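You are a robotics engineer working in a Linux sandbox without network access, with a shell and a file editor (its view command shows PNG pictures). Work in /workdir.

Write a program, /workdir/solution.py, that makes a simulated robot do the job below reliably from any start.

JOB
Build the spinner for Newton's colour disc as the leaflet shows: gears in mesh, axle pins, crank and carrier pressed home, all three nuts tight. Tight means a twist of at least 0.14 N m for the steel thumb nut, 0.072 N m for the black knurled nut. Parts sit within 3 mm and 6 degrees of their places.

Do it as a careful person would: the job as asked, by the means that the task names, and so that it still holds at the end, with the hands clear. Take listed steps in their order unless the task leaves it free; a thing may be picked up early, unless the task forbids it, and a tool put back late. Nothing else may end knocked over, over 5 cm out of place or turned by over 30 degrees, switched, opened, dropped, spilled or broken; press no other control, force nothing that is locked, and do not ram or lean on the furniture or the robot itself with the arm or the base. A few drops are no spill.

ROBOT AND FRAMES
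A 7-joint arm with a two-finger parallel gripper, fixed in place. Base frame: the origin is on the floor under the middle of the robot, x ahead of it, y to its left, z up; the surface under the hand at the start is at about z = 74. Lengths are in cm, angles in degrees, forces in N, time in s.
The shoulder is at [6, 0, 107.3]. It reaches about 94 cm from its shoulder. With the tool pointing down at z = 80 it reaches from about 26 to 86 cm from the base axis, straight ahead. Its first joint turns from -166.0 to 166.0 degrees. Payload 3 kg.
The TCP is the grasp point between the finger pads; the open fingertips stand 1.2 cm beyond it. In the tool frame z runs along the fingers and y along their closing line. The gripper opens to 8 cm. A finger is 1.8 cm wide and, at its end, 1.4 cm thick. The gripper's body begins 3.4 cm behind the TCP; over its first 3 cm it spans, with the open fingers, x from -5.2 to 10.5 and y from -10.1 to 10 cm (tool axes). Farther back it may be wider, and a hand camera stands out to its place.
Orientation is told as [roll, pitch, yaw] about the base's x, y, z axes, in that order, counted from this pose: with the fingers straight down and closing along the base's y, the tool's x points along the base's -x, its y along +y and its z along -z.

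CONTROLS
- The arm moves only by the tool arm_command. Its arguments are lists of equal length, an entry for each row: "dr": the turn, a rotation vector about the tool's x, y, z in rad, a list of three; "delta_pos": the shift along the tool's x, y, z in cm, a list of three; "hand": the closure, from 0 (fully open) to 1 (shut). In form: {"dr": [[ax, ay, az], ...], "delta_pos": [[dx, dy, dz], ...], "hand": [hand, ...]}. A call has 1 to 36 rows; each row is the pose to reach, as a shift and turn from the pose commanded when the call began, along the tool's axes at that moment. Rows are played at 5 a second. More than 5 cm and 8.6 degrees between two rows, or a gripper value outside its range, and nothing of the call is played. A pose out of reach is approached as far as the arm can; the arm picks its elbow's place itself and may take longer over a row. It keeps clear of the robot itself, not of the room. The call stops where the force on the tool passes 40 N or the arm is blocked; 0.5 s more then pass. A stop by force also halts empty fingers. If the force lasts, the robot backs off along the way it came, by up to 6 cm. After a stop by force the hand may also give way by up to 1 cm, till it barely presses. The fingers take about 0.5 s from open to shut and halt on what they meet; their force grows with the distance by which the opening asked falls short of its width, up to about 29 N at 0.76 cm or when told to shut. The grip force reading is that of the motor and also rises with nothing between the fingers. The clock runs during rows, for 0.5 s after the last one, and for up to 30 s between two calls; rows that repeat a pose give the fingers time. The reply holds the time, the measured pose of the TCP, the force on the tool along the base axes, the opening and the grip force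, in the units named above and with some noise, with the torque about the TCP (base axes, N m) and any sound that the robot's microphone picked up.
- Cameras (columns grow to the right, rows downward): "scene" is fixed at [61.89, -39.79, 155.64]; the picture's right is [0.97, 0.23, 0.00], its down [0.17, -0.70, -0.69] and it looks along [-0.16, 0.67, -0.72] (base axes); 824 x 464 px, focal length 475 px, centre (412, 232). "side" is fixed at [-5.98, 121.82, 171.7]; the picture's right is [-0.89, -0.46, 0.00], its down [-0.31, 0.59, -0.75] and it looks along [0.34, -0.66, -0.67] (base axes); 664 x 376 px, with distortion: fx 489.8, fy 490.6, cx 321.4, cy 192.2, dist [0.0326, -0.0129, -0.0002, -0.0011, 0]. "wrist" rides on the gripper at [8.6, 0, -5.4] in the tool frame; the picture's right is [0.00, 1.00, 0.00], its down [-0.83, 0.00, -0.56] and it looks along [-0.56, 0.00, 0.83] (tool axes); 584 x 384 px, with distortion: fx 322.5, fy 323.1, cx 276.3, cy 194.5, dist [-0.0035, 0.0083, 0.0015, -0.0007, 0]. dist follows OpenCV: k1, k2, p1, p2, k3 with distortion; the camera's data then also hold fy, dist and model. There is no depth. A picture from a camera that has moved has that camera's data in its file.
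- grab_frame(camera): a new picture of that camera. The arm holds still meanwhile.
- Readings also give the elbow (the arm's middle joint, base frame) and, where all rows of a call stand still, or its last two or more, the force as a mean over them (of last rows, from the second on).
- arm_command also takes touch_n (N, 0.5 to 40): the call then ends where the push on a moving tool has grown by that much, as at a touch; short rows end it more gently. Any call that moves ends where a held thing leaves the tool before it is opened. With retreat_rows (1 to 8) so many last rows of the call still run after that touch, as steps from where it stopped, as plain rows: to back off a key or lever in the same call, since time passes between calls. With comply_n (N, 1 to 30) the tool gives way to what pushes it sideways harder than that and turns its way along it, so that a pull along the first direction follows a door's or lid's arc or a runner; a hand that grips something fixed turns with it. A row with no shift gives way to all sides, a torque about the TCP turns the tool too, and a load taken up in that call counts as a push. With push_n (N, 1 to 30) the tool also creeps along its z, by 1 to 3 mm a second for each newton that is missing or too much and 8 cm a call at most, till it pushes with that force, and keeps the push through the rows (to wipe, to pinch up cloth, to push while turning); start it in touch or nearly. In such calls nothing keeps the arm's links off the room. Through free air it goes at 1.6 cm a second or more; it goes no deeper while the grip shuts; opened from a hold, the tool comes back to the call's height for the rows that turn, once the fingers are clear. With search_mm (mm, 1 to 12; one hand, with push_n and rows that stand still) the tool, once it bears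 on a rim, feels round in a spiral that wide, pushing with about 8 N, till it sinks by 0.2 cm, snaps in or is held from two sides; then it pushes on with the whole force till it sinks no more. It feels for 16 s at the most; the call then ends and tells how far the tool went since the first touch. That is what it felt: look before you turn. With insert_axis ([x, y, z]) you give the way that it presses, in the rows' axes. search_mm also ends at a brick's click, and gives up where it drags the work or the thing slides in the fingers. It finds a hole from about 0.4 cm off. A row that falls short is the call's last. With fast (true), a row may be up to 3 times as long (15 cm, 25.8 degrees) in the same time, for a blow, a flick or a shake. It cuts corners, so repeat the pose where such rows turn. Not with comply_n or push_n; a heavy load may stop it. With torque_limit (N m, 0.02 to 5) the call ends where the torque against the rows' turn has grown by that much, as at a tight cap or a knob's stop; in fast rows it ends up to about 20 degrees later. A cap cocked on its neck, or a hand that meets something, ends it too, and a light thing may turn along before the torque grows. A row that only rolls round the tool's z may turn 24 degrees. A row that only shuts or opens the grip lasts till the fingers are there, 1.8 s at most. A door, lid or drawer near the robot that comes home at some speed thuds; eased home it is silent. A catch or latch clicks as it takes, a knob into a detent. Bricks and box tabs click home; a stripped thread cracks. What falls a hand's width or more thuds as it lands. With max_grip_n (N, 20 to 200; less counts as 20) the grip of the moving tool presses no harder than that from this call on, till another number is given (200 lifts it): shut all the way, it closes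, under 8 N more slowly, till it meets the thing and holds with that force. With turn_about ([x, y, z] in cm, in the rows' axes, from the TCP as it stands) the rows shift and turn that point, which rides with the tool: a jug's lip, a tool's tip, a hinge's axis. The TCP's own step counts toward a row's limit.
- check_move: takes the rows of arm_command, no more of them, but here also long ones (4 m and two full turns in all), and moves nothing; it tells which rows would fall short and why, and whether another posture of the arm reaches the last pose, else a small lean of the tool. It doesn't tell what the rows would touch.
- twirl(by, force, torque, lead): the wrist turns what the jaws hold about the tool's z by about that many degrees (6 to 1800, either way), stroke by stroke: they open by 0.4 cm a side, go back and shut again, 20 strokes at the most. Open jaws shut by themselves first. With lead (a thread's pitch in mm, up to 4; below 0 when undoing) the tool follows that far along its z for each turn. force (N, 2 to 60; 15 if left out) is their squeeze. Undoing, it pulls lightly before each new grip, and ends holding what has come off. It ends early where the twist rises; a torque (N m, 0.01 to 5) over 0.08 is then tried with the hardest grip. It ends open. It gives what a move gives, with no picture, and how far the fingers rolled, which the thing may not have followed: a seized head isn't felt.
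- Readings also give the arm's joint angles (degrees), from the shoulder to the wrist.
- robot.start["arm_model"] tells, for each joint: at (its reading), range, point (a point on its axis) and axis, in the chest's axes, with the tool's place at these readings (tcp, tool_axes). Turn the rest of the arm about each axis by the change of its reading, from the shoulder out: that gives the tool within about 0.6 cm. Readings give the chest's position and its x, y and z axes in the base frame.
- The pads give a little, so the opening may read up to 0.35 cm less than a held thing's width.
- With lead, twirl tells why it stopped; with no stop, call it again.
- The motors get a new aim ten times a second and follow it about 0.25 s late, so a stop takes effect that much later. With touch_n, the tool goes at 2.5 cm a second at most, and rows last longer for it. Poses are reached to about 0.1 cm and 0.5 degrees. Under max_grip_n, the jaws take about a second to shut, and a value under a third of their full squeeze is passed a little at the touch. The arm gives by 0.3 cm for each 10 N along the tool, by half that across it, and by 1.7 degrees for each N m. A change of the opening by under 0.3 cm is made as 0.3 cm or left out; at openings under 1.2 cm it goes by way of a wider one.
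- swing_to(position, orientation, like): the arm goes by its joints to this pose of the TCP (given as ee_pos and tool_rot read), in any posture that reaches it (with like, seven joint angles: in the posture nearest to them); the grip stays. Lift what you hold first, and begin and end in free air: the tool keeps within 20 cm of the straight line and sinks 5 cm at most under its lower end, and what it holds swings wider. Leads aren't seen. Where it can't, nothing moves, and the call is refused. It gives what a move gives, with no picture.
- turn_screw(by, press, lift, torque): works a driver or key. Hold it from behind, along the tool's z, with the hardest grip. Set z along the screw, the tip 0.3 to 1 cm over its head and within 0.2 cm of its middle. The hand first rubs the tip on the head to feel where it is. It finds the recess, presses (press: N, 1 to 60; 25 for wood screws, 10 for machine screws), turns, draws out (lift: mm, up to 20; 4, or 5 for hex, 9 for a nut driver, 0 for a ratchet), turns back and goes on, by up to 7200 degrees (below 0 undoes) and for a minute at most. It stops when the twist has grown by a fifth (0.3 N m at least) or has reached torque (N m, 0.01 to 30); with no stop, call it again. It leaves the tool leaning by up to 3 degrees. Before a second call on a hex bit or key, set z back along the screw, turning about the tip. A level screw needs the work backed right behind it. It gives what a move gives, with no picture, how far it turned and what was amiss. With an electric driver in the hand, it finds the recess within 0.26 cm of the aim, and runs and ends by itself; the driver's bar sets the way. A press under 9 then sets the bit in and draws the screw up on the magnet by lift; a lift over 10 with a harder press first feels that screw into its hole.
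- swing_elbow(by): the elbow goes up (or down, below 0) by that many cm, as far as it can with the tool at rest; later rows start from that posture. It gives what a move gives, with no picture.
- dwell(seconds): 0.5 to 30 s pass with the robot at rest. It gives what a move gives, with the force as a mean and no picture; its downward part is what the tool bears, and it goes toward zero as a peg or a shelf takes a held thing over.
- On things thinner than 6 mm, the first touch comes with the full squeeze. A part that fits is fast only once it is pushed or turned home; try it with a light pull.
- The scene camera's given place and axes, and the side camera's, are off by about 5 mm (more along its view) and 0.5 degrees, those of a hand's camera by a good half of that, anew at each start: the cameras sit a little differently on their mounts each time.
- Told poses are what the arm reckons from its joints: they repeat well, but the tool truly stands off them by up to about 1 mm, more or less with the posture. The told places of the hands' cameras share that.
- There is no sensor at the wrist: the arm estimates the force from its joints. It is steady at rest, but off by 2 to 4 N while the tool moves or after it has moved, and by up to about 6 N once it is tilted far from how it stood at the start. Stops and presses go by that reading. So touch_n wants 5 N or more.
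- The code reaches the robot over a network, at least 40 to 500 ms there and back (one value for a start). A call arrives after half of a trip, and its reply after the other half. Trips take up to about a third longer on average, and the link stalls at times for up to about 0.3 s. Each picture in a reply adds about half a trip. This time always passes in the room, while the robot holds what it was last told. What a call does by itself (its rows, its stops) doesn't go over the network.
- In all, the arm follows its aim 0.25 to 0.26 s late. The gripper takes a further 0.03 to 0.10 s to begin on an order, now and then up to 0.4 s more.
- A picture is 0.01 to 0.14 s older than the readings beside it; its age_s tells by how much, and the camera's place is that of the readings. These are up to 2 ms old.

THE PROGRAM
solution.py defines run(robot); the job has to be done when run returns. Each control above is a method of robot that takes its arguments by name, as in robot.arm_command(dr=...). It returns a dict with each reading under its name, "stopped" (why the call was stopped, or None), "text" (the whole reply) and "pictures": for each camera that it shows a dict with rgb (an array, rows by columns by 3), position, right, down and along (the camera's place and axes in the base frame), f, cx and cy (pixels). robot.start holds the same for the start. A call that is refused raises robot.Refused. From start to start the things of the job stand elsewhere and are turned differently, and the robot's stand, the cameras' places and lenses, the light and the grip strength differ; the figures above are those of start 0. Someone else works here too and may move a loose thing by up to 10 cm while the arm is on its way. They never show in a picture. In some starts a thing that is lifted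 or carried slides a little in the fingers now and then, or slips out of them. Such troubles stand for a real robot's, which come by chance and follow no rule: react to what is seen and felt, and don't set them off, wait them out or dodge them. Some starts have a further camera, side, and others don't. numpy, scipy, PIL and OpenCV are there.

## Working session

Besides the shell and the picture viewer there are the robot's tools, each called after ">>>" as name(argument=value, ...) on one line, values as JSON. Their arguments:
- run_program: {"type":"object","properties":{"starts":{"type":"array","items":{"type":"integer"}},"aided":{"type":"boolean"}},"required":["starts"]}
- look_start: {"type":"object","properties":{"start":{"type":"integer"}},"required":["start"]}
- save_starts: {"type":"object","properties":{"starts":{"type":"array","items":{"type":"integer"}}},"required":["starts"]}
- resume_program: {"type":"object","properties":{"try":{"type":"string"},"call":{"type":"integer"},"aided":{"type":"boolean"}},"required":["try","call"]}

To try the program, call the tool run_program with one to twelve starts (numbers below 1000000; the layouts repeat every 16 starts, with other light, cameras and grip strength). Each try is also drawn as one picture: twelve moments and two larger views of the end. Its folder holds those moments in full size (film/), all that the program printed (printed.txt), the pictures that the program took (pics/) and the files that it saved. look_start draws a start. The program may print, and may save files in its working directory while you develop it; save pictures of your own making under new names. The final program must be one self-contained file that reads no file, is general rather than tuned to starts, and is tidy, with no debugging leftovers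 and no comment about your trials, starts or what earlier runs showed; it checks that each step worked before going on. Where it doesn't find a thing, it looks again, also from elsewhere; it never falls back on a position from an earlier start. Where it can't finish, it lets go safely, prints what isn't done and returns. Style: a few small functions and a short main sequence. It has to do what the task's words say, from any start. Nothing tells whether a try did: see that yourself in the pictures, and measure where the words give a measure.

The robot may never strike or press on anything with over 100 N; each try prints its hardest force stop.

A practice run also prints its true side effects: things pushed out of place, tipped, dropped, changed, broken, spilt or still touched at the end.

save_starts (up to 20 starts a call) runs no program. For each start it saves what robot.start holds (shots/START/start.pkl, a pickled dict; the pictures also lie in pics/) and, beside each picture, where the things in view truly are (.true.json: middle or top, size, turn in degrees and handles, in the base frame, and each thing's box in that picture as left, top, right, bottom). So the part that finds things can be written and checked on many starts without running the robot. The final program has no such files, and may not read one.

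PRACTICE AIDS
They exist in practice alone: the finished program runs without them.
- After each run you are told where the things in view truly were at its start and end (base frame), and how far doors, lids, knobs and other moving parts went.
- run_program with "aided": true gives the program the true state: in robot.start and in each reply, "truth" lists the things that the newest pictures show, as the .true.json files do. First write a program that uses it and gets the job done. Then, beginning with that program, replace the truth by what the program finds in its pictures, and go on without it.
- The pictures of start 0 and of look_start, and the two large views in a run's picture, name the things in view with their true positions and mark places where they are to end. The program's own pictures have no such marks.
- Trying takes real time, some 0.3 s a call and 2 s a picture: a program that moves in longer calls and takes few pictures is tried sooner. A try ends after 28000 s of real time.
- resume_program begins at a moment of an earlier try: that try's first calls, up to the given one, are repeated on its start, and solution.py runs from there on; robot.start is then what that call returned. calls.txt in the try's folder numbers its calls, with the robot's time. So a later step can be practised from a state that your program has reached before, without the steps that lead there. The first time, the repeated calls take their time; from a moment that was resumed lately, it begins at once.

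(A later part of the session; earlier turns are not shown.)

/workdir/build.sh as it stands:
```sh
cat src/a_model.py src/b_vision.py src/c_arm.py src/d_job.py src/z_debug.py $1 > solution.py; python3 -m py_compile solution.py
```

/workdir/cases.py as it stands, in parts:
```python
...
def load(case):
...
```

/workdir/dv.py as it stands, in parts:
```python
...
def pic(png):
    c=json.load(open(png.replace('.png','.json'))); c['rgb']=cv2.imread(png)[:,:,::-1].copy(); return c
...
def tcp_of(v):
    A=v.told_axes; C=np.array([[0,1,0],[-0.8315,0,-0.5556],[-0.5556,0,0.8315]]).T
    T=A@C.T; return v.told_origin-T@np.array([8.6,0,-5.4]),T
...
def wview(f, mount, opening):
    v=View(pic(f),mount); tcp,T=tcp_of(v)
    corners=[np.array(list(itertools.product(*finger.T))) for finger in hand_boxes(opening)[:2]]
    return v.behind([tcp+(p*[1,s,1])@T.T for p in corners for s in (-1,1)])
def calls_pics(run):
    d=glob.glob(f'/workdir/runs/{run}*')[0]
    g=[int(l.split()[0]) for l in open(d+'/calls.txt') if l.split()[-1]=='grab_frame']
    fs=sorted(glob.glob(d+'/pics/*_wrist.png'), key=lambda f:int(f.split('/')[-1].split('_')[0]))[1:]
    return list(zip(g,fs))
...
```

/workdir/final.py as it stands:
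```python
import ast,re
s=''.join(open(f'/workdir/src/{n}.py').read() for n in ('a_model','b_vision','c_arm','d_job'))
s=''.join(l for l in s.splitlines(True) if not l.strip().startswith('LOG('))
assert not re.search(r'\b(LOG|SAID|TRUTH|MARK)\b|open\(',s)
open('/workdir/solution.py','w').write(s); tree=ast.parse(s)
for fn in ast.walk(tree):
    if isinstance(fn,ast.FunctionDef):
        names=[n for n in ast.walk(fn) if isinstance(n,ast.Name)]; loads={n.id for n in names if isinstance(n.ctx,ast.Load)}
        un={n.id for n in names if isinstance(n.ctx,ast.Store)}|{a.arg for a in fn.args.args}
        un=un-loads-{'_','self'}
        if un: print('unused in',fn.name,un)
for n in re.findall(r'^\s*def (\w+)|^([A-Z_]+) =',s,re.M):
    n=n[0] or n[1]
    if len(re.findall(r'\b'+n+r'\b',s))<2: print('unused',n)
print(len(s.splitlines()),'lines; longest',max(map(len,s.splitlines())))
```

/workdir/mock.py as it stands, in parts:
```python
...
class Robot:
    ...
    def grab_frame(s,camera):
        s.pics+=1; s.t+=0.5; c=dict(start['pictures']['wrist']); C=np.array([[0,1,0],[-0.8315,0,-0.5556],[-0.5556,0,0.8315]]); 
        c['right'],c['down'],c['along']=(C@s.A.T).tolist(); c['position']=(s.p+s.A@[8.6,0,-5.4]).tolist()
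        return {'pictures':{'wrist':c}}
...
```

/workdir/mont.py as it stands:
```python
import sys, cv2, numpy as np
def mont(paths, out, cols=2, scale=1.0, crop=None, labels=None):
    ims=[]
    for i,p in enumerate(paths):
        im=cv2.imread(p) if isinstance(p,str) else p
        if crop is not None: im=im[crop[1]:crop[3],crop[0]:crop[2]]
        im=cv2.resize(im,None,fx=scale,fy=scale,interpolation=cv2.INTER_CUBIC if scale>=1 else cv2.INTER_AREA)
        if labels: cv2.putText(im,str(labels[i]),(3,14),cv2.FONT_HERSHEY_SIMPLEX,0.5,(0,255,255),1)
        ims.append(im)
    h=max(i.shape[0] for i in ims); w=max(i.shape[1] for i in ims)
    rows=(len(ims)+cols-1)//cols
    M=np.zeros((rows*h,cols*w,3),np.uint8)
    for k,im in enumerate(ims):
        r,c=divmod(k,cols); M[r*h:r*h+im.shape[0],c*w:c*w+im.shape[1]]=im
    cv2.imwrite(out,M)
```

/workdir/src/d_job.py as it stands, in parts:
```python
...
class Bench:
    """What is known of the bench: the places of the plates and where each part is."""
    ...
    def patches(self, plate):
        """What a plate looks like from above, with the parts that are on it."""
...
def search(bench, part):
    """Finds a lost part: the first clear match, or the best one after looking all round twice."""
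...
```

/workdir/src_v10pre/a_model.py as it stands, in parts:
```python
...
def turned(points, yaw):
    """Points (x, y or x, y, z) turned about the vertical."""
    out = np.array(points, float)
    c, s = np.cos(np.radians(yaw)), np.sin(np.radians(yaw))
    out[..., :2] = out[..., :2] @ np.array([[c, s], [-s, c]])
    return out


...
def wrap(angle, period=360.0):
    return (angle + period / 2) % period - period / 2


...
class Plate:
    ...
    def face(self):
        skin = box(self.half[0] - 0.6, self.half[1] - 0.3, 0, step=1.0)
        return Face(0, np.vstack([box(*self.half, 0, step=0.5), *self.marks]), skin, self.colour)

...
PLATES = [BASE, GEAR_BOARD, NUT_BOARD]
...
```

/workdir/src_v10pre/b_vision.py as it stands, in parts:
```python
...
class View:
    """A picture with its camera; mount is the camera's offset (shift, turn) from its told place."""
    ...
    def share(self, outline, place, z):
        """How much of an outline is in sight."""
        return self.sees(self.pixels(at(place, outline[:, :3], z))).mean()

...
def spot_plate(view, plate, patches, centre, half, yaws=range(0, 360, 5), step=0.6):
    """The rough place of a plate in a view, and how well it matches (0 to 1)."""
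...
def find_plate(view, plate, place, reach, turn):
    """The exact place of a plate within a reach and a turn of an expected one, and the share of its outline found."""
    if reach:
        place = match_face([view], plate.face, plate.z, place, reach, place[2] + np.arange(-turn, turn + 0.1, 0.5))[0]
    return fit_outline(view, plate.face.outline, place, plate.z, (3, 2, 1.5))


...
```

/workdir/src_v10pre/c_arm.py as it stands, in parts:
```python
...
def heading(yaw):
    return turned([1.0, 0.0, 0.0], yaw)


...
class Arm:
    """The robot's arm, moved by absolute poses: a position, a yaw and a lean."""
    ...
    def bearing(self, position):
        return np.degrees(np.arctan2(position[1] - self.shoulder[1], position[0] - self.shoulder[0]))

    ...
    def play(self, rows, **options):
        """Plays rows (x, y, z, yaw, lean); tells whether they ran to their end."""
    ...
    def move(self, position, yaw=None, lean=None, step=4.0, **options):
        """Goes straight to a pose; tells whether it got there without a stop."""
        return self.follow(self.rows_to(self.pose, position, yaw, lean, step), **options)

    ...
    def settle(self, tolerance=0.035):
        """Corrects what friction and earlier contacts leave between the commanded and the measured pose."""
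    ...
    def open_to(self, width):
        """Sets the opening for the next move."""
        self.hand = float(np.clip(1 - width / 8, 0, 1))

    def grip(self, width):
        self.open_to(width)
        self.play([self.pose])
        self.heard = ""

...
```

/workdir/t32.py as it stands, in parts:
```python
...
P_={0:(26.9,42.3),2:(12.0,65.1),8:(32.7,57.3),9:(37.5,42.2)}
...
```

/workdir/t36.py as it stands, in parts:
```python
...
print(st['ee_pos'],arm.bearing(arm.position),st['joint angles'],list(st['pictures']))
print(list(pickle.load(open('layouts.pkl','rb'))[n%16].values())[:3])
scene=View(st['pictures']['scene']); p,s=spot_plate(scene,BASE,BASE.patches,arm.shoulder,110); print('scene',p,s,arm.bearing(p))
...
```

View /workdir/v/s.png

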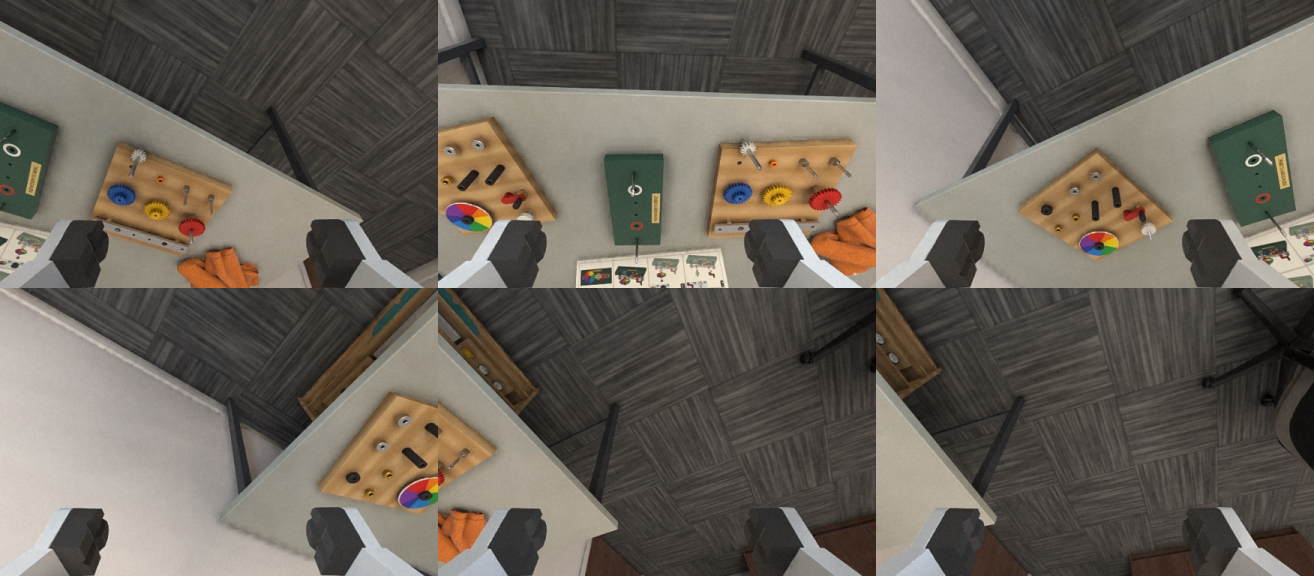

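```bash
cd /workdir && cat > t37.py <<'E'
from dv import *
import sys,os
from multiprocessing import Pool
L=pickle.load(open('layouts.pkl','rb'))
st0=pickle.load(open('shots/0/start.pkl','rb'))
class R: start=st0
b=Bench(R); arm=b.arm
def one(d):
    n=int(d.split('start')[-1]); true=list(L[n%16].values())[:3]; out=[]
    try: cp=calls_pics(d.split('/')[-1])[:7]
    except Exception: return []
    for c,f in cp:
        v=wview(f,np.zeros(6),8); tcp,T=tcp_of(v); be=arm.bearing(tcp)
        if tcp[2]<108: break
        for k,plate in enumerate(PLATES):
            p,s=spot_plate(v,plate,b.patches(plate),arm.shoulder+65*heading(be),45)
            q,sh=find_plate(v,plate,p,2,5)
            ok=np.linalg.norm((q-true[k])[:2])<2.0 and abs(wrap(q[2]-true[k][2]))<5
            near=np.linalg.norm((q-true[k])[:2])<10
            out.append((n,d,c,k,s,sh,v.share(plate.face.outline,q,plate.z),ok,near,p,q))
    return out
ds=sorted(d for d in glob.glob('runs/0[23]*_start*') if int(d.split('/')[1][:3]) in (20,21,25,27,28,30,32))
with Pool(os.cpu_count()) as P_: rows=sum(P_.map(one,ds),[])
pickle.dump(rows,open('t37.pkl','wb')); print(len(ds),len(rows))
E
nproc; time python3 t37.py; python3 - <<'E'
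import pickle,numpy as np,collections
np.set_printoptions(precision=2,suppress=True,linewidth=200)
r=pickle.load(open('/workdir/t37.pkl','rb'))
for k in range(3):
    best=collections.defaultdict(list)
    for x in r:
        if x[3]==k: best[x[1]].append(x)
    t=[max([x for x in v if x[7]],key=lambda x:x[4],default=None) for v in best.values()]
    print('plate',k,'runs',len(t),'no true',[v[0][1] for v,x in zip(best.values(),t) if x is None]); t=[x for x in t if x]
    print('  true rough',np.sort([x[4] for x in t])[:12]); print('  true share',np.sort([x[5] for x in t])[:12]); print('  true seen',np.sort([x[6] for x in t])[:12])
    f=[x for x in r if x[3]==k and not x[7]]
    for name,g in (('near',[x for x in f if x[8]]),('far',[x for x in f if not x[8]])):
        print('  false',name,len(g),'rough',np.sort([x[4] for x in g])[::-1][:10],'\n      share',np.sort([x[5] for x in g])[::-1][:10],'\n      sum',np.sort([x[5]+x[4] for x in g])[::-1][:10])
    print('  true sum',np.sort([x[5]+x[4] for x in t])[:12])
E
```

```text
2
71 648
plate 0 runs 71 no true []
  true rough [0.77 0.78 0.79 0.79 0.79 0.8  0.8  0.81 0.83 0.86 0.86 0.86]
  true share [0.58 0.63 0.63 0.7  0.72 0.72 0.73 0.73 0.74 0.74 0.74 0.74]
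  true seen [1. 1. 1. 1. 1. 1. 1. 1. 1. 1. 1. 1.]
  false near 41 rough [0.62 0.61 0.61 0.59 0.54 0.52 0.51 0.51 0.5  0.49] 
      share [0.46 0.46 0.45 0.44 0.44 0.44 0.41 0.41 0.4  0.4 ] 
      sum [1.06 1.02 0.95 0.93 0.92 0.89 0.87 0.87 0.86 0.86]
  false far 21 rough [0.41 0.39 0.39 0.37 0.37 0.37 0.37 0.37 0.37 0.36] 
      share [0.71 0.63 0.61 0.53 0.5  0.49 0.45 0.41 0.4  0.39] 
      sum [1.02 0.92 0.92 0.92 0.88 0.83 0.82 0.77 0.76 0.75]
  true sum [1.43 1.45 1.54 1.55 1.56 1.59 1.59 1.6  1.61 1.61 1.62 1.62]
plate 1 runs 71 no true []
  true rough [0.72 0.73 0.74 0.74 0.74 0.75 0.75 0.75 0.75 0.76 0.78 0.78]
  true share [0.47 0.48 0.48 0.49 0.49 0.49 0.5  0.51 0.52 0.52 0.52 0.53]
  true seen [0.85 0.87 0.87 0.87 0.87 0.88 0.9  0.91 0.94 0.95 0.96 0.96]
  false near 49 rough [0.63 0.63 0.62 0.62 0.62 0.61 0.61 0.61 0.61 0.6 ] 
      share [0.36 0.34 0.34 0.34 0.32 0.32 0.31 0.31 0.3  0.3 ] 
      sum [0.95 0.95 0.94 0.93 0.92 0.91 0.9  0.9  0.89 0.89]
  false far 80 rough [0.51 0.51 0.51 0.5  0.5  0.5  0.5  0.5  0.5  0.5 ] 
      share [0.58 0.38 0.35 0.34 0.33 0.33 0.32 0.32 0.31 0.31] 
      sum [0.85 0.83 0.83 0.82 0.82 0.8  0.79 0.79 0.79 0.77]
  true sum [1.23 1.23 1.24 1.28 1.3  1.32 1.33 1.33 1.34 1.34 1.35 1.36]
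plate 2 runs 71 no true []
  true rough [0.53 0.55 0.57 0.57 0.57 0.57 0.59 0.6  0.61 0.62 0.62 0.62]
  true share [0.46 0.47 0.48 0.48 0.49 0.49 0.5  0.5  0.52 0.53 0.54 0.55]
  true seen [0.79 0.81 0.81 0.82 0.82 0.83 0.83 0.84 0.87 0.93 0.95 0.95]
  false near 19 rough [0.51 0.51 0.51 0.5  0.49 0.49 0.49 0.49 0.48 0.48] 
      share [0.31 0.3  0.28 0.25 0.24 0.23 0.22 0.21 0.21 0.21] 
      sum [0.8  0.78 0.75 0.73 0.72 0.71 0.71 0.7  0.7  0.7 ]
  false far 104 rough [0.57 0.56 0.56 0.56 0.55 0.55 0.55 0.55 0.55 0.55] 
      share [0.69 0.67 0.65 0.64 0.62 0.61 0.6  0.59 0.58 0.56] 
      sum [1.23 1.21 1.19 1.17 1.16 1.15 1.14 1.13 1.13 1.1 ]
  true sum [1.08 1.11 1.12 1.12 1.12 1.13 1.14 1.16 1.17 1.17 1.18 1.18]
real	5m24.527s
user	10m34.443s
sys	0m2.022s
```

```bash
cd /workdir && cat > x12.py <<'E'

def run(robot):
    print([l for l in robot.start["text"].splitlines() if "stop" in l or "hard" in l or "time" in l or "joint angles" in l or "ee_pos" in l or "force" in l or "opening" in l or "tool_rot" in l], list(robot.start))
E
sh build.sh x12.py
```

```text
(no output)
```

>>> resume_program(try="032_start145", call=608)

```text
start 145: the program ran to its end; ended at 1233 s after 0 calls; force stops 2, the hardest at 110 N; side effects: sp knob is still touched; picture: runs/034_start145/film.png
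truly, at the start (base frame, cm): spinner base middle [56.6, 41.0, 78.6], turned -121.0 degrees; pillar middle [67.8, 24.1, 78.5], turned -123.0 degrees; flanged bush middle [77.8, 17.5, 76.9], turned -123.0 degrees; pillar middle [72.8, 20.8, 78.5], turned -123.0 degrees; flanged bush middle [82.9, 14.2, 76.9], turned -123.0 degrees; orange spacer middle [26.1, 54.4, 76.7], turned -131.0 degrees; crank spindle middle [22.8, 67.3, 79.1], turned -41.0 degrees; disc spindle middle [31.0, 50.1, 79.1], turned -41.0 degrees; blue double gear middle [35.5, 56.1, 77.9], turned -41.0 degrees; yellow double gear middle [29.8, 62.5, 77.9], turned -41.0 degrees; bridge bar middle [36.8, 70.3, 77.5], turned -41.0 degrees; colour disc middle [86.0, 25.3, 77.8], turned -123.0 degrees; axle pin middle [17.1, 62.4, 78.0], turned -131.0 degrees; steel thumb nut middle [64.2, 18.7, 76.9], turned -123.0 degrees; axle pin middle [21.6, 58.4, 78.0], turned -131.0 degrees; steel thumb nut middle [69.3, 15.4, 76.9], turned -123.0 degrees
truly, at the end (base frame, cm): spinner base middle [56.5, 41.1, 78.6], turned -121.0 degrees; pillar middle [50.9, 31.6, 79.0], turned -106.0 degrees; flanged bush middle [53.4, 35.9, 82.1], turned -119.0 degrees; pillar middle [62.2, 50.5, 79.0], turned -106.0 degrees; flanged bush middle [59.7, 46.3, 82.1], turned -120.0 degrees; orange spacer middle [57.6, 42.8, 78.4], turned -157.0 degrees; crank spindle middle [59.7, 46.3, 79.7], turned -69.0 degrees; disc spindle middle [53.4, 35.9, 79.7], turned 114.0 degrees; blue double gear middle [55.5, 39.3, 78.8], turned 136.0 degrees; yellow double gear middle [57.5, 42.8, 79.8], turned 170.0 degrees; bridge bar middle [56.6, 41.1, 81.6], turned -121.0 degrees; colour disc middle [53.4, 36.0, 85.7], turned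 120.0 degrees; axle pin middle [57.5, 42.8, 78.5], turned -140.0 degrees; steel thumb nut middle [50.8, 31.6, 82.6], turned -132.0 degrees; axle pin middle [55.5, 39.3, 78.5], turned -170.0 degrees; steel thumb nut middle [62.2, 50.5, 82.6], turned -135.0 degrees
['time_s: 1233.0', 'ee_pos: [53.47, 36.08, 88.04]', 'tool_rot: [-0.2, -0.1, -147.2]', 'wrist_force: [2.4, 0.3, 1.0]', 'mean force: [2.18, 0.29, 0.92]', 'opening: 2.42', 'finger_force: 33.0', 'joint angles: [-3.6, 31.1, 42.5, 115.8, -29.6, 44.3, -156.1]', 'stops so far: 2, the hardest at 110 N'] ['stopped', 'text', 'time_s', 'ee_pos', 'tool_rot', 'wrist_force', 'mean force', 'wrist_torque', 'opening', 'finger_force', 'joint angles', 'elbow', "joints allow a turn about the tool's z of", 'chest position', 'chest axes', 'stops so far', 'pictures', 'arm_model']
```

>>> resume_program(try="032_start145", call=357)

```text
start 145: the program ran to its end; ended at 888 s after 0 calls; force stops 1, the hardest at 46 N; side effects: none; picture: runs/035_start145/film.png
truly, at the start (base frame, cm): spinner base middle [56.6, 41.0, 78.6], turned -121.0 degrees; pillar middle [67.8, 24.1, 78.5], turned -123.0 degrees; flanged bush middle [77.8, 17.5, 76.9], turned -123.0 degrees; pillar middle [72.8, 20.8, 78.5], turned -123.0 degrees; flanged bush middle [82.9, 14.2, 76.9], turned -123.0 degrees; orange spacer middle [26.1, 54.4, 76.7], turned -131.0 degrees; crank spindle middle [22.8, 67.3, 79.1], turned -41.0 degrees; disc spindle middle [31.0, 50.1, 79.1], turned -41.0 degrees; blue double gear middle [35.5, 56.1, 77.9], turned -41.0 degrees; yellow double gear middle [29.8, 62.5, 77.9], turned -41.0 degrees; bridge bar middle [36.8, 70.3, 77.5], turned -41.0 degrees; colour disc middle [86.0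, 25.3, 77.8], turned -123.0 degrees; axle pin middle [17.1, 62.4, 78.0], turned -131.0 degrees; steel thumb nut middle [64.2, 18.7, 76.9], turned -123.0 degrees; axle pin middle [21.6, 58.4, 78.0], turned -131.0 degrees; steel thumb nut middle [69.3, 15.4, 76.9], turned -123.0 degrees
truly, at the end (base frame, cm): spinner base middle [56.5, 41.1, 78.6], turned -121.0 degrees; pillar middle [50.9, 31.6, 79.0], turned -106.0 degrees; flanged bush middle [53.4, 35.9, 82.0], turned -121.0 degrees; pillar middle [62.2, 50.5, 79.0], turned -106.0 degrees; flanged bush middle [59.7, 46.3, 82.1], turned -120.0 degrees; orange spacer middle [57.6, 42.8, 78.4], turned -155.0 degrees; crank spindle middle [59.7, 46.3, 79.7], turned -106.0 degrees; disc spindle middle [53.4, 35.9, 79.6], turned -88.0 degrees; blue double gear middle [55.5, 39.3, 78.8], turned -85.0 degrees; yellow double gear middle [57.5, 42.8, 79.8], turned -96.0 degrees; bridge bar middle [56.6, 41.1, 81.6], turned -121.0 degrees; colour disc middle [86.0, 25.3, 77.8], turned -123.0 degrees; axle pin middle [57.5, 42.8, 78.5], turned -140.0 degrees; steel thumb nut middle [50.8, 31.6, 82.6], turned -132.0 degrees; axle pin middle [55.5, 39.3, 78.5], turned -170.0 degrees; steel thumb nut middle [62.2, 50.5, 82.6], turned -135.0 degrees
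[] ['stopped', 'text', 'time_s', 'ee_pos', 'tool_rot', 'wrist_force', 'wrist_torque', 'opening', 'finger_force', 'joint angles', 'elbow', 'chest position', 'chest axes', 'stops so far', 'taken', 'pictures', 'arm_model']
```

```bash
cd /workdir; python3 - <<'E'
from dv import *
cp=[(c,f) for c,f in calls_pics('032_start145') if 360<=c<=480]
for c,f in cp:
    tcp,T=tcp_of(View(pic(f))); print(c,tcp,round(np.degrees(np.arctan2(-T[1,0],-T[0,0]))))
sel=[(c,f) for c,f in cp if c in (378,380,388,406,424,474)]
mont([f for c,f in sel],'v/s.png',3,1.3,crop=(110,120,450,384),labels=[c for c,f in sel])
E
```

```text
365 [59.61 46.53 94.08] 59
378 [59.73 46.44 93.71] 58
380 [76.75 35.15 89.2 ] 72
388 [53.37 36.   94.05] 89
406 [53.46 36.18 96.59] 89
424 [53.41 36.1  95.26] 74
426 [72.77 20.85 89.43] 107
439 [ 50.84  14.22 110.19] 18
441 [80.37 23.24 89.58] 54
451 [53.54 36.14 94.29] 89
453 [47.12 42.45 94.37] 89
462 [53.44 36.15 95.77] 89
464 [70.5   8.73 89.47] 54
472 [53.51 36.16 94.32] 74
474 [47.16 42.55 94.3 ] 74
```

View /workdir/v/s.png

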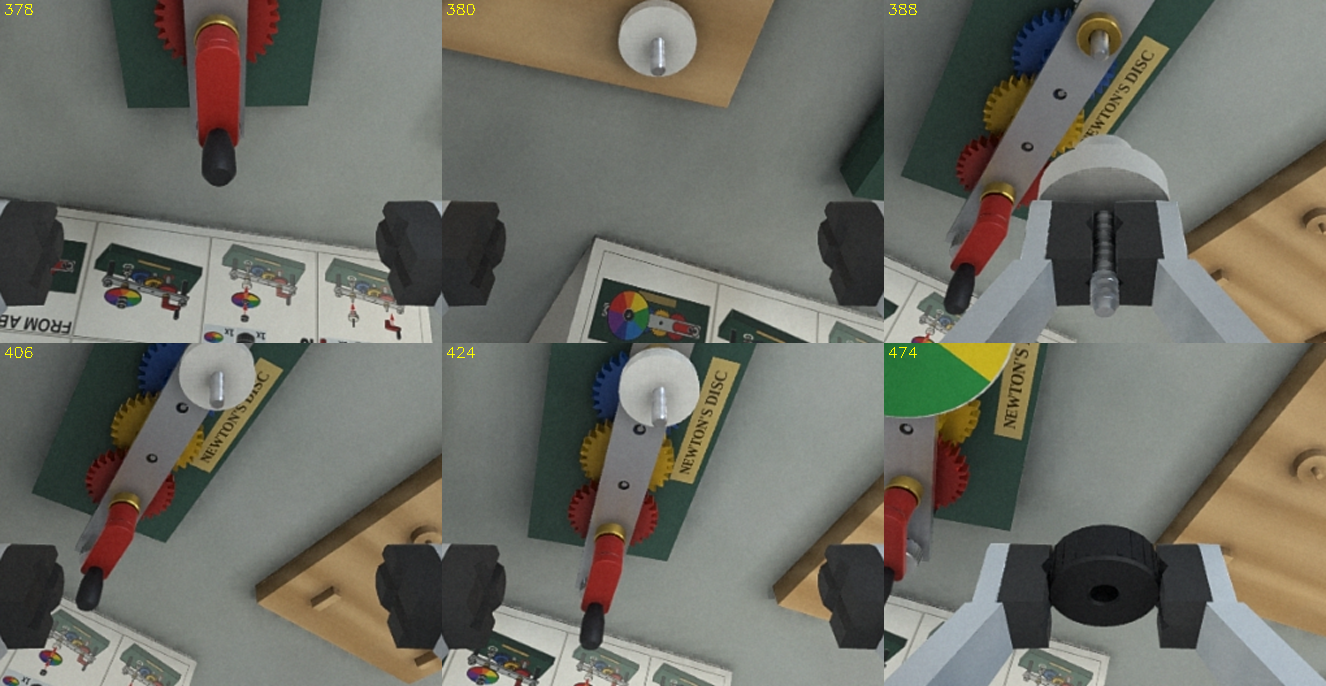

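>>> resume_program(try="032_start145", call=424)

```text
start 145: the program ran to its end; ended at 985 s after 0 calls; force stops 1, the hardest at 110 N; side effects: none; picture: runs/036_start145/film.png
truly, at the start (base frame, cm): spinner base middle [56.6, 41.0, 78.6], turned -121.0 degrees; pillar middle [67.8, 24.1, 78.5], turned -123.0 degrees; flanged bush middle [77.8, 17.5, 76.9], turned -123.0 degrees; pillar middle [72.8, 20.8, 78.5], turned -123.0 degrees; flanged bush middle [82.9, 14.2, 76.9], turned -123.0 degrees; orange spacer middle [26.1, 54.4, 76.7], turned -131.0 degrees; crank spindle middle [22.8, 67.3, 79.1], turned -41.0 degrees; disc spindle middle [31.0, 50.1, 79.1], turned -41.0 degrees; blue double gear middle [35.5, 56.1, 77.9], turned -41.0 degrees; yellow double gear middle [29.8, 62.5, 77.9], turned -41.0 degrees; bridge bar middle [36.8, 70.3, 77.5], turned -41.0 degrees; colour disc middle [86.0, 25.3, 77.8], turned -123.0 degrees; axle pin middle [17.1, 62.4, 78.0], turned -131.0 degrees; steel thumb nut middle [64.2, 18.7, 76.9], turned -123.0 degrees; axle pin middle [21.6, 58.4, 78.0], turned -131.0 degrees; steel thumb nut middle [69.3, 15.4, 76.9], turned -123.0 degrees
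truly, at the end (base frame, cm): spinner base middle [56.5, 41.1, 78.6], turned -121.0 degrees; pillar middle [50.9, 31.6, 79.0], turned -106.0 degrees; flanged bush middle [53.4, 35.9, 82.0], turned -119.0 degrees; pillar middle [62.2, 50.5, 79.0], turned -106.0 degrees; flanged bush middle [59.7, 46.3, 82.1], turned -120.0 degrees; crank spindle middle [59.7, 46.3, 79.7], turned -106.0 degrees; disc spindle middle [53.4, 35.9, 79.6], turned -87.0 degrees; blue double gear middle [55.5, 39.3, 78.8], turned -84.0 degrees; yellow double gear middle [57.5, 42.8, 79.8], turned -96.0 degrees; bridge bar middle [56.6, 41.1, 81.6], turned -121.0 degrees; colour disc middle [86.0, 25.6, 77.8], turned -123.0 degrees; axle pin middle [57.6, 42.8, 78.5], turned -140.0 degrees; steel thumb nut middle [50.8, 31.6, 82.6], turned -132.0 degrees; axle pin middle [55.5, 39.3, 78.5], turned -170.0 degrees; steel thumb nut middle [62.2, 50.5, 82.6], turned -135.0 degrees; red crank middle [60.6, 47.8, 85.2], turned -121.0 degrees
[] ['stopped', 'text', 'time_s', 'ee_pos', 'tool_rot', 'wrist_force', 'wrist_torque', 'opening', 'finger_force', 'joint angles', 'elbow', 'chest position', 'chest axes', 'stops so far', 'taken', 'pictures', 'arm_model']
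```

```bash
cd /workdir && cat > x12.py <<'E'

def run(robot):
    print({k: v for k, v in robot.start.items() if k in ("stopped", "time_s", "ee_pos", "tool_rot", "wrist_force", "wrist_torque", "opening", "joint angles", "stops so far", "heard")})
E
sh build.sh x12.py
```

```text
(no output)
```

>>> resume_program(try="032_start145", call=395)

```text
start 145: the program ran to its end; ended at 946 s after 0 calls; force stops 1, the hardest at 110 N; side effects: sp flange is still touched; picture: runs/037_start145/film.png
truly, at the start (base frame, cm): spinner base middle [56.6, 41.0, 78.6], turned -121.0 degrees; pillar middle [67.8, 24.1, 78.5], turned -123.0 degrees; flanged bush middle [77.8, 17.5, 76.9], turned -123.0 degrees; pillar middle [72.8, 20.8, 78.5], turned -123.0 degrees; flanged bush middle [82.9, 14.2, 76.9], turned -123.0 degrees; orange spacer middle [26.1, 54.4, 76.7], turned -131.0 degrees; crank spindle middle [22.8, 67.3, 79.1], turned -41.0 degrees; disc spindle middle [31.0, 50.1, 79.1], turned -41.0 degrees; blue double gear middle [35.5, 56.1, 77.9], turned -41.0 degrees; yellow double gear middle [29.8, 62.5, 77.9], turned -41.0 degrees; bridge bar middle [36.8, 70.3, 77.5], turned -41.0 degrees; colour disc middle [86.0, 25.3, 77.8], turned -123.0 degrees; axle pin middle [17.1, 62.4, 78.0], turned -131.0 degrees; steel thumb nut middle [64.2, 18.7, 76.9], turned -123.0 degrees; axle pin middle [21.6, 58.4, 78.0], turned -131.0 degrees; steel thumb nut middle [69.3, 15.4, 76.9], turned -123.0 degrees
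truly, at the end (base frame, cm): spinner base middle [56.5, 41.1, 78.6], turned -121.0 degrees; pillar middle [50.9, 31.6, 79.0], turned -106.0 degrees; flanged bush middle [53.4, 35.9, 82.0], turned -121.0 degrees; pillar middle [62.2, 50.5, 79.0], turned -106.0 degrees; flanged bush middle [59.7, 46.3, 82.1], turned -120.0 degrees; crank spindle middle [59.6, 46.3, 79.7], turned -106.0 degrees; disc spindle middle [53.4, 35.9, 79.7], turned -88.0 degrees; blue double gear middle [55.5, 39.3, 78.8], turned -85.0 degrees; yellow double gear middle [57.5, 42.8, 79.8], turned -96.0 degrees; bridge bar middle [56.6, 41.1, 81.6], turned -121.0 degrees; colour disc middle [86.0, 25.6, 77.8], turned -123.0 degrees; axle pin middle [57.5, 42.8, 78.5], turned -140.0 degrees; steel thumb nut middle [50.8, 31.6, 82.6], turned -132.0 degrees; steel thumb nut middle [62.2, 50.5, 82.6], turned -135.0 degrees; red crank middle [60.6, 47.8, 85.2], turned -121.0 degrees; disc carrier middle [53.4, 36.1, 86.6], turned -107.0 degrees
{'stopped': "stopped in row 6: the force on the tool changed by as much as was asked; the commanded pose now lies on the row's line, as far along as the tool got", 'time_s': 946.2, 'ee_pos': [53.47, 36.23, 87.82], 'tool_rot': [0.1, 0.0, 88.7], 'wrist_force': [3.3, -0.2, 1.3], 'wrist_torque': [0.0, 0.2, 0.04], 'opening': 0.53, 'joint angles': [19.4, 24.8, 18.4, 116.8, -11.8, 40.1, -43.5], 'stops so far': '2, the hardest at 110 N'}
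```

>>> resume_program(try="032_start145", call=377)

```text
start 145: the program ran to its end; ended at 921 s after 0 calls; force stops 0; side effects: none; picture: runs/038_start145/film.png
truly, at the start (base frame, cm): spinner base middle [56.6, 41.0, 78.6], turned -121.0 degrees; pillar middle [67.8, 24.1, 78.5], turned -123.0 degrees; flanged bush middle [77.8, 17.5, 76.9], turned -123.0 degrees; pillar middle [72.8, 20.8, 78.5], turned -123.0 degrees; flanged bush middle [82.9, 14.2, 76.9], turned -123.0 degrees; orange spacer middle [26.1, 54.4, 76.7], turned -131.0 degrees; crank spindle middle [22.8, 67.3, 79.1], turned -41.0 degrees; disc spindle middle [31.0, 50.1, 79.1], turned -41.0 degrees; blue double gear middle [35.5, 56.1, 77.9], turned -41.0 degrees; yellow double gear middle [29.8, 62.5, 77.9], turned -41.0 degrees; bridge bar middle [36.8, 70.3, 77.5], turned -41.0 degrees; colour disc middle [86.0, 25.3, 77.8], turned -123.0 degrees; axle pin middle [17.1, 62.4, 78.0], turned -131.0 degrees; steel thumb nut middle [64.2, 18.7, 76.9], turned -123.0 degrees; axle pin middle [21.6, 58.4, 78.0], turned -131.0 degrees; steel thumb nut middle [69.3, 15.4, 76.9], turned -123.0 degrees
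truly, at the end (base frame, cm): spinner base middle [56.5, 41.1, 78.6], turned -121.0 degrees; pillar middle [50.9, 31.6, 79.0], turned -106.0 degrees; flanged bush middle [53.4, 35.9, 82.0], turned -121.0 degrees; pillar middle [62.2, 50.5, 79.0], turned -106.0 degrees; flanged bush middle [59.7, 46.3, 82.1], turned -120.0 degrees; crank spindle middle [59.6, 46.3, 79.7], turned -106.0 degrees; disc spindle middle [53.4, 35.9, 79.6], turned -88.0 degrees; blue double gear middle [55.5, 39.3, 78.8], turned -85.0 degrees; yellow double gear middle [57.5, 42.8, 79.8], turned -96.0 degrees; bridge bar middle [56.6, 41.1, 81.6], turned -121.0 degrees; colour disc middle [86.0, 25.4, 77.8], turned -123.0 degrees; axle pin middle [57.5, 42.8, 78.5], turned -140.0 degrees; steel thumb nut middle [50.8, 31.6, 82.6], turned -132.0 degrees; steel thumb nut middle [62.2, 50.5, 82.6], turned -135.0 degrees; red crank middle [60.6, 47.8, 85.2], turned -121.0 degrees; disc carrier middle [76.8, 35.0, 78.5], turned -123.0 degrees
{'stopped': None, 'time_s': 920.5, 'ee_pos': [59.72, 46.38, 93.61], 'tool_rot': [0.5, 0.2, 58.4], 'wrist_force': [1.6, -0.4, 0.7], 'wrist_torque': [0.03, 0.11, 0.11], 'opening': 8.0, 'joint angles': [31.2, 37.1, 12.1, 85.6, -8.0, 58.5, -13.3], 'stops so far': '1, the hardest at 46 N'}
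```

>>> resume_program(try="032_start145", call=385)

```text
start 145: the program ran to its end; ended at 933 s after 0 calls; force stops 1, the hardest at 110 N; side effects: sp flange is still touched; picture: runs/039_start145/film.png
truly, at the start (base frame, cm): spinner base middle [56.6, 41.0, 78.6], turned -121.0 degrees; pillar middle [67.8, 24.1, 78.5], turned -123.0 degrees; flanged bush middle [77.8, 17.5, 76.9], turned -123.0 degrees; pillar middle [72.8, 20.8, 78.5], turned -123.0 degrees; flanged bush middle [82.9, 14.2, 76.9], turned -123.0 degrees; orange spacer middle [26.1, 54.4, 76.7], turned -131.0 degrees; crank spindle middle [22.8, 67.3, 79.1], turned -41.0 degrees; disc spindle middle [31.0, 50.1, 79.1], turned -41.0 degrees; blue double gear middle [35.5, 56.1, 77.9], turned -41.0 degrees; yellow double gear middle [29.8, 62.5, 77.9], turned -41.0 degrees; bridge bar middle [36.8, 70.3, 77.5], turned -41.0 degrees; colour disc middle [86.0, 25.3, 77.8], turned -123.0 degrees; axle pin middle [17.1, 62.4, 78.0], turned -131.0 degrees; steel thumb nut middle [64.2, 18.7, 76.9], turned -123.0 degrees; axle pin middle [21.6, 58.4, 78.0], turned -131.0 degrees; steel thumb nut middle [69.3, 15.4, 76.9], turned -123.0 degrees
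truly, at the end (base frame, cm): spinner base middle [56.5, 41.1, 78.6], turned -121.0 degrees; pillar middle [50.9, 31.6, 79.0], turned -106.0 degrees; flanged bush middle [53.4, 35.9, 82.0], turned -121.0 degrees; crank spindle middle [59.6, 46.3, 79.7], turned -106.0 degrees; disc spindle middle [53.4, 35.9, 79.6], turned -88.0 degrees; blue double gear middle [55.5, 39.3, 78.8], turned -85.0 degrees; yellow double gear middle [57.5, 42.8, 79.8], turned -96.0 degrees; bridge bar middle [56.6, 41.1, 81.6], turned -121.0 degrees; colour disc middle [86.0, 25.6, 77.8], turned -123.0 degrees; steel thumb nut middle [50.8, 31.6, 82.6], turned -132.0 degrees; red crank middle [60.6, 47.8, 85.2], turned -121.0 degrees; disc carrier middle [76.8, 35.2, 78.5], turned -125.0 degrees; black knurled nut middle [76.9, 10.6, 76.9], turned -123.0 degrees; disc board middle [77.6, 22.7, 76.0], turned -33.0 degrees; spinner leaflet middle [78.9, 72.5, 87.3], turned -45.0 degrees
{'stopped': 'stopped in row 1: the force on the tool passed its limit at 110 N (the readings are from after the stop); the commanded pose is now the measured one', 'time_s': 932.9, 'ee_pos': [76.81, 35.26, 79.72], 'tool_rot': [0.5, -0.2, 71.5], 'wrist_force': [2.0, 1.8, 2.6], 'wrist_torque': [-0.33, 0.17, 0.13], 'opening': 0.53, 'joint angles': [21.5, 69.8, 10.0, 47.8, -10.1, 63.3, -41.9], 'stops so far': '2, the hardest at 110 N'}
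```

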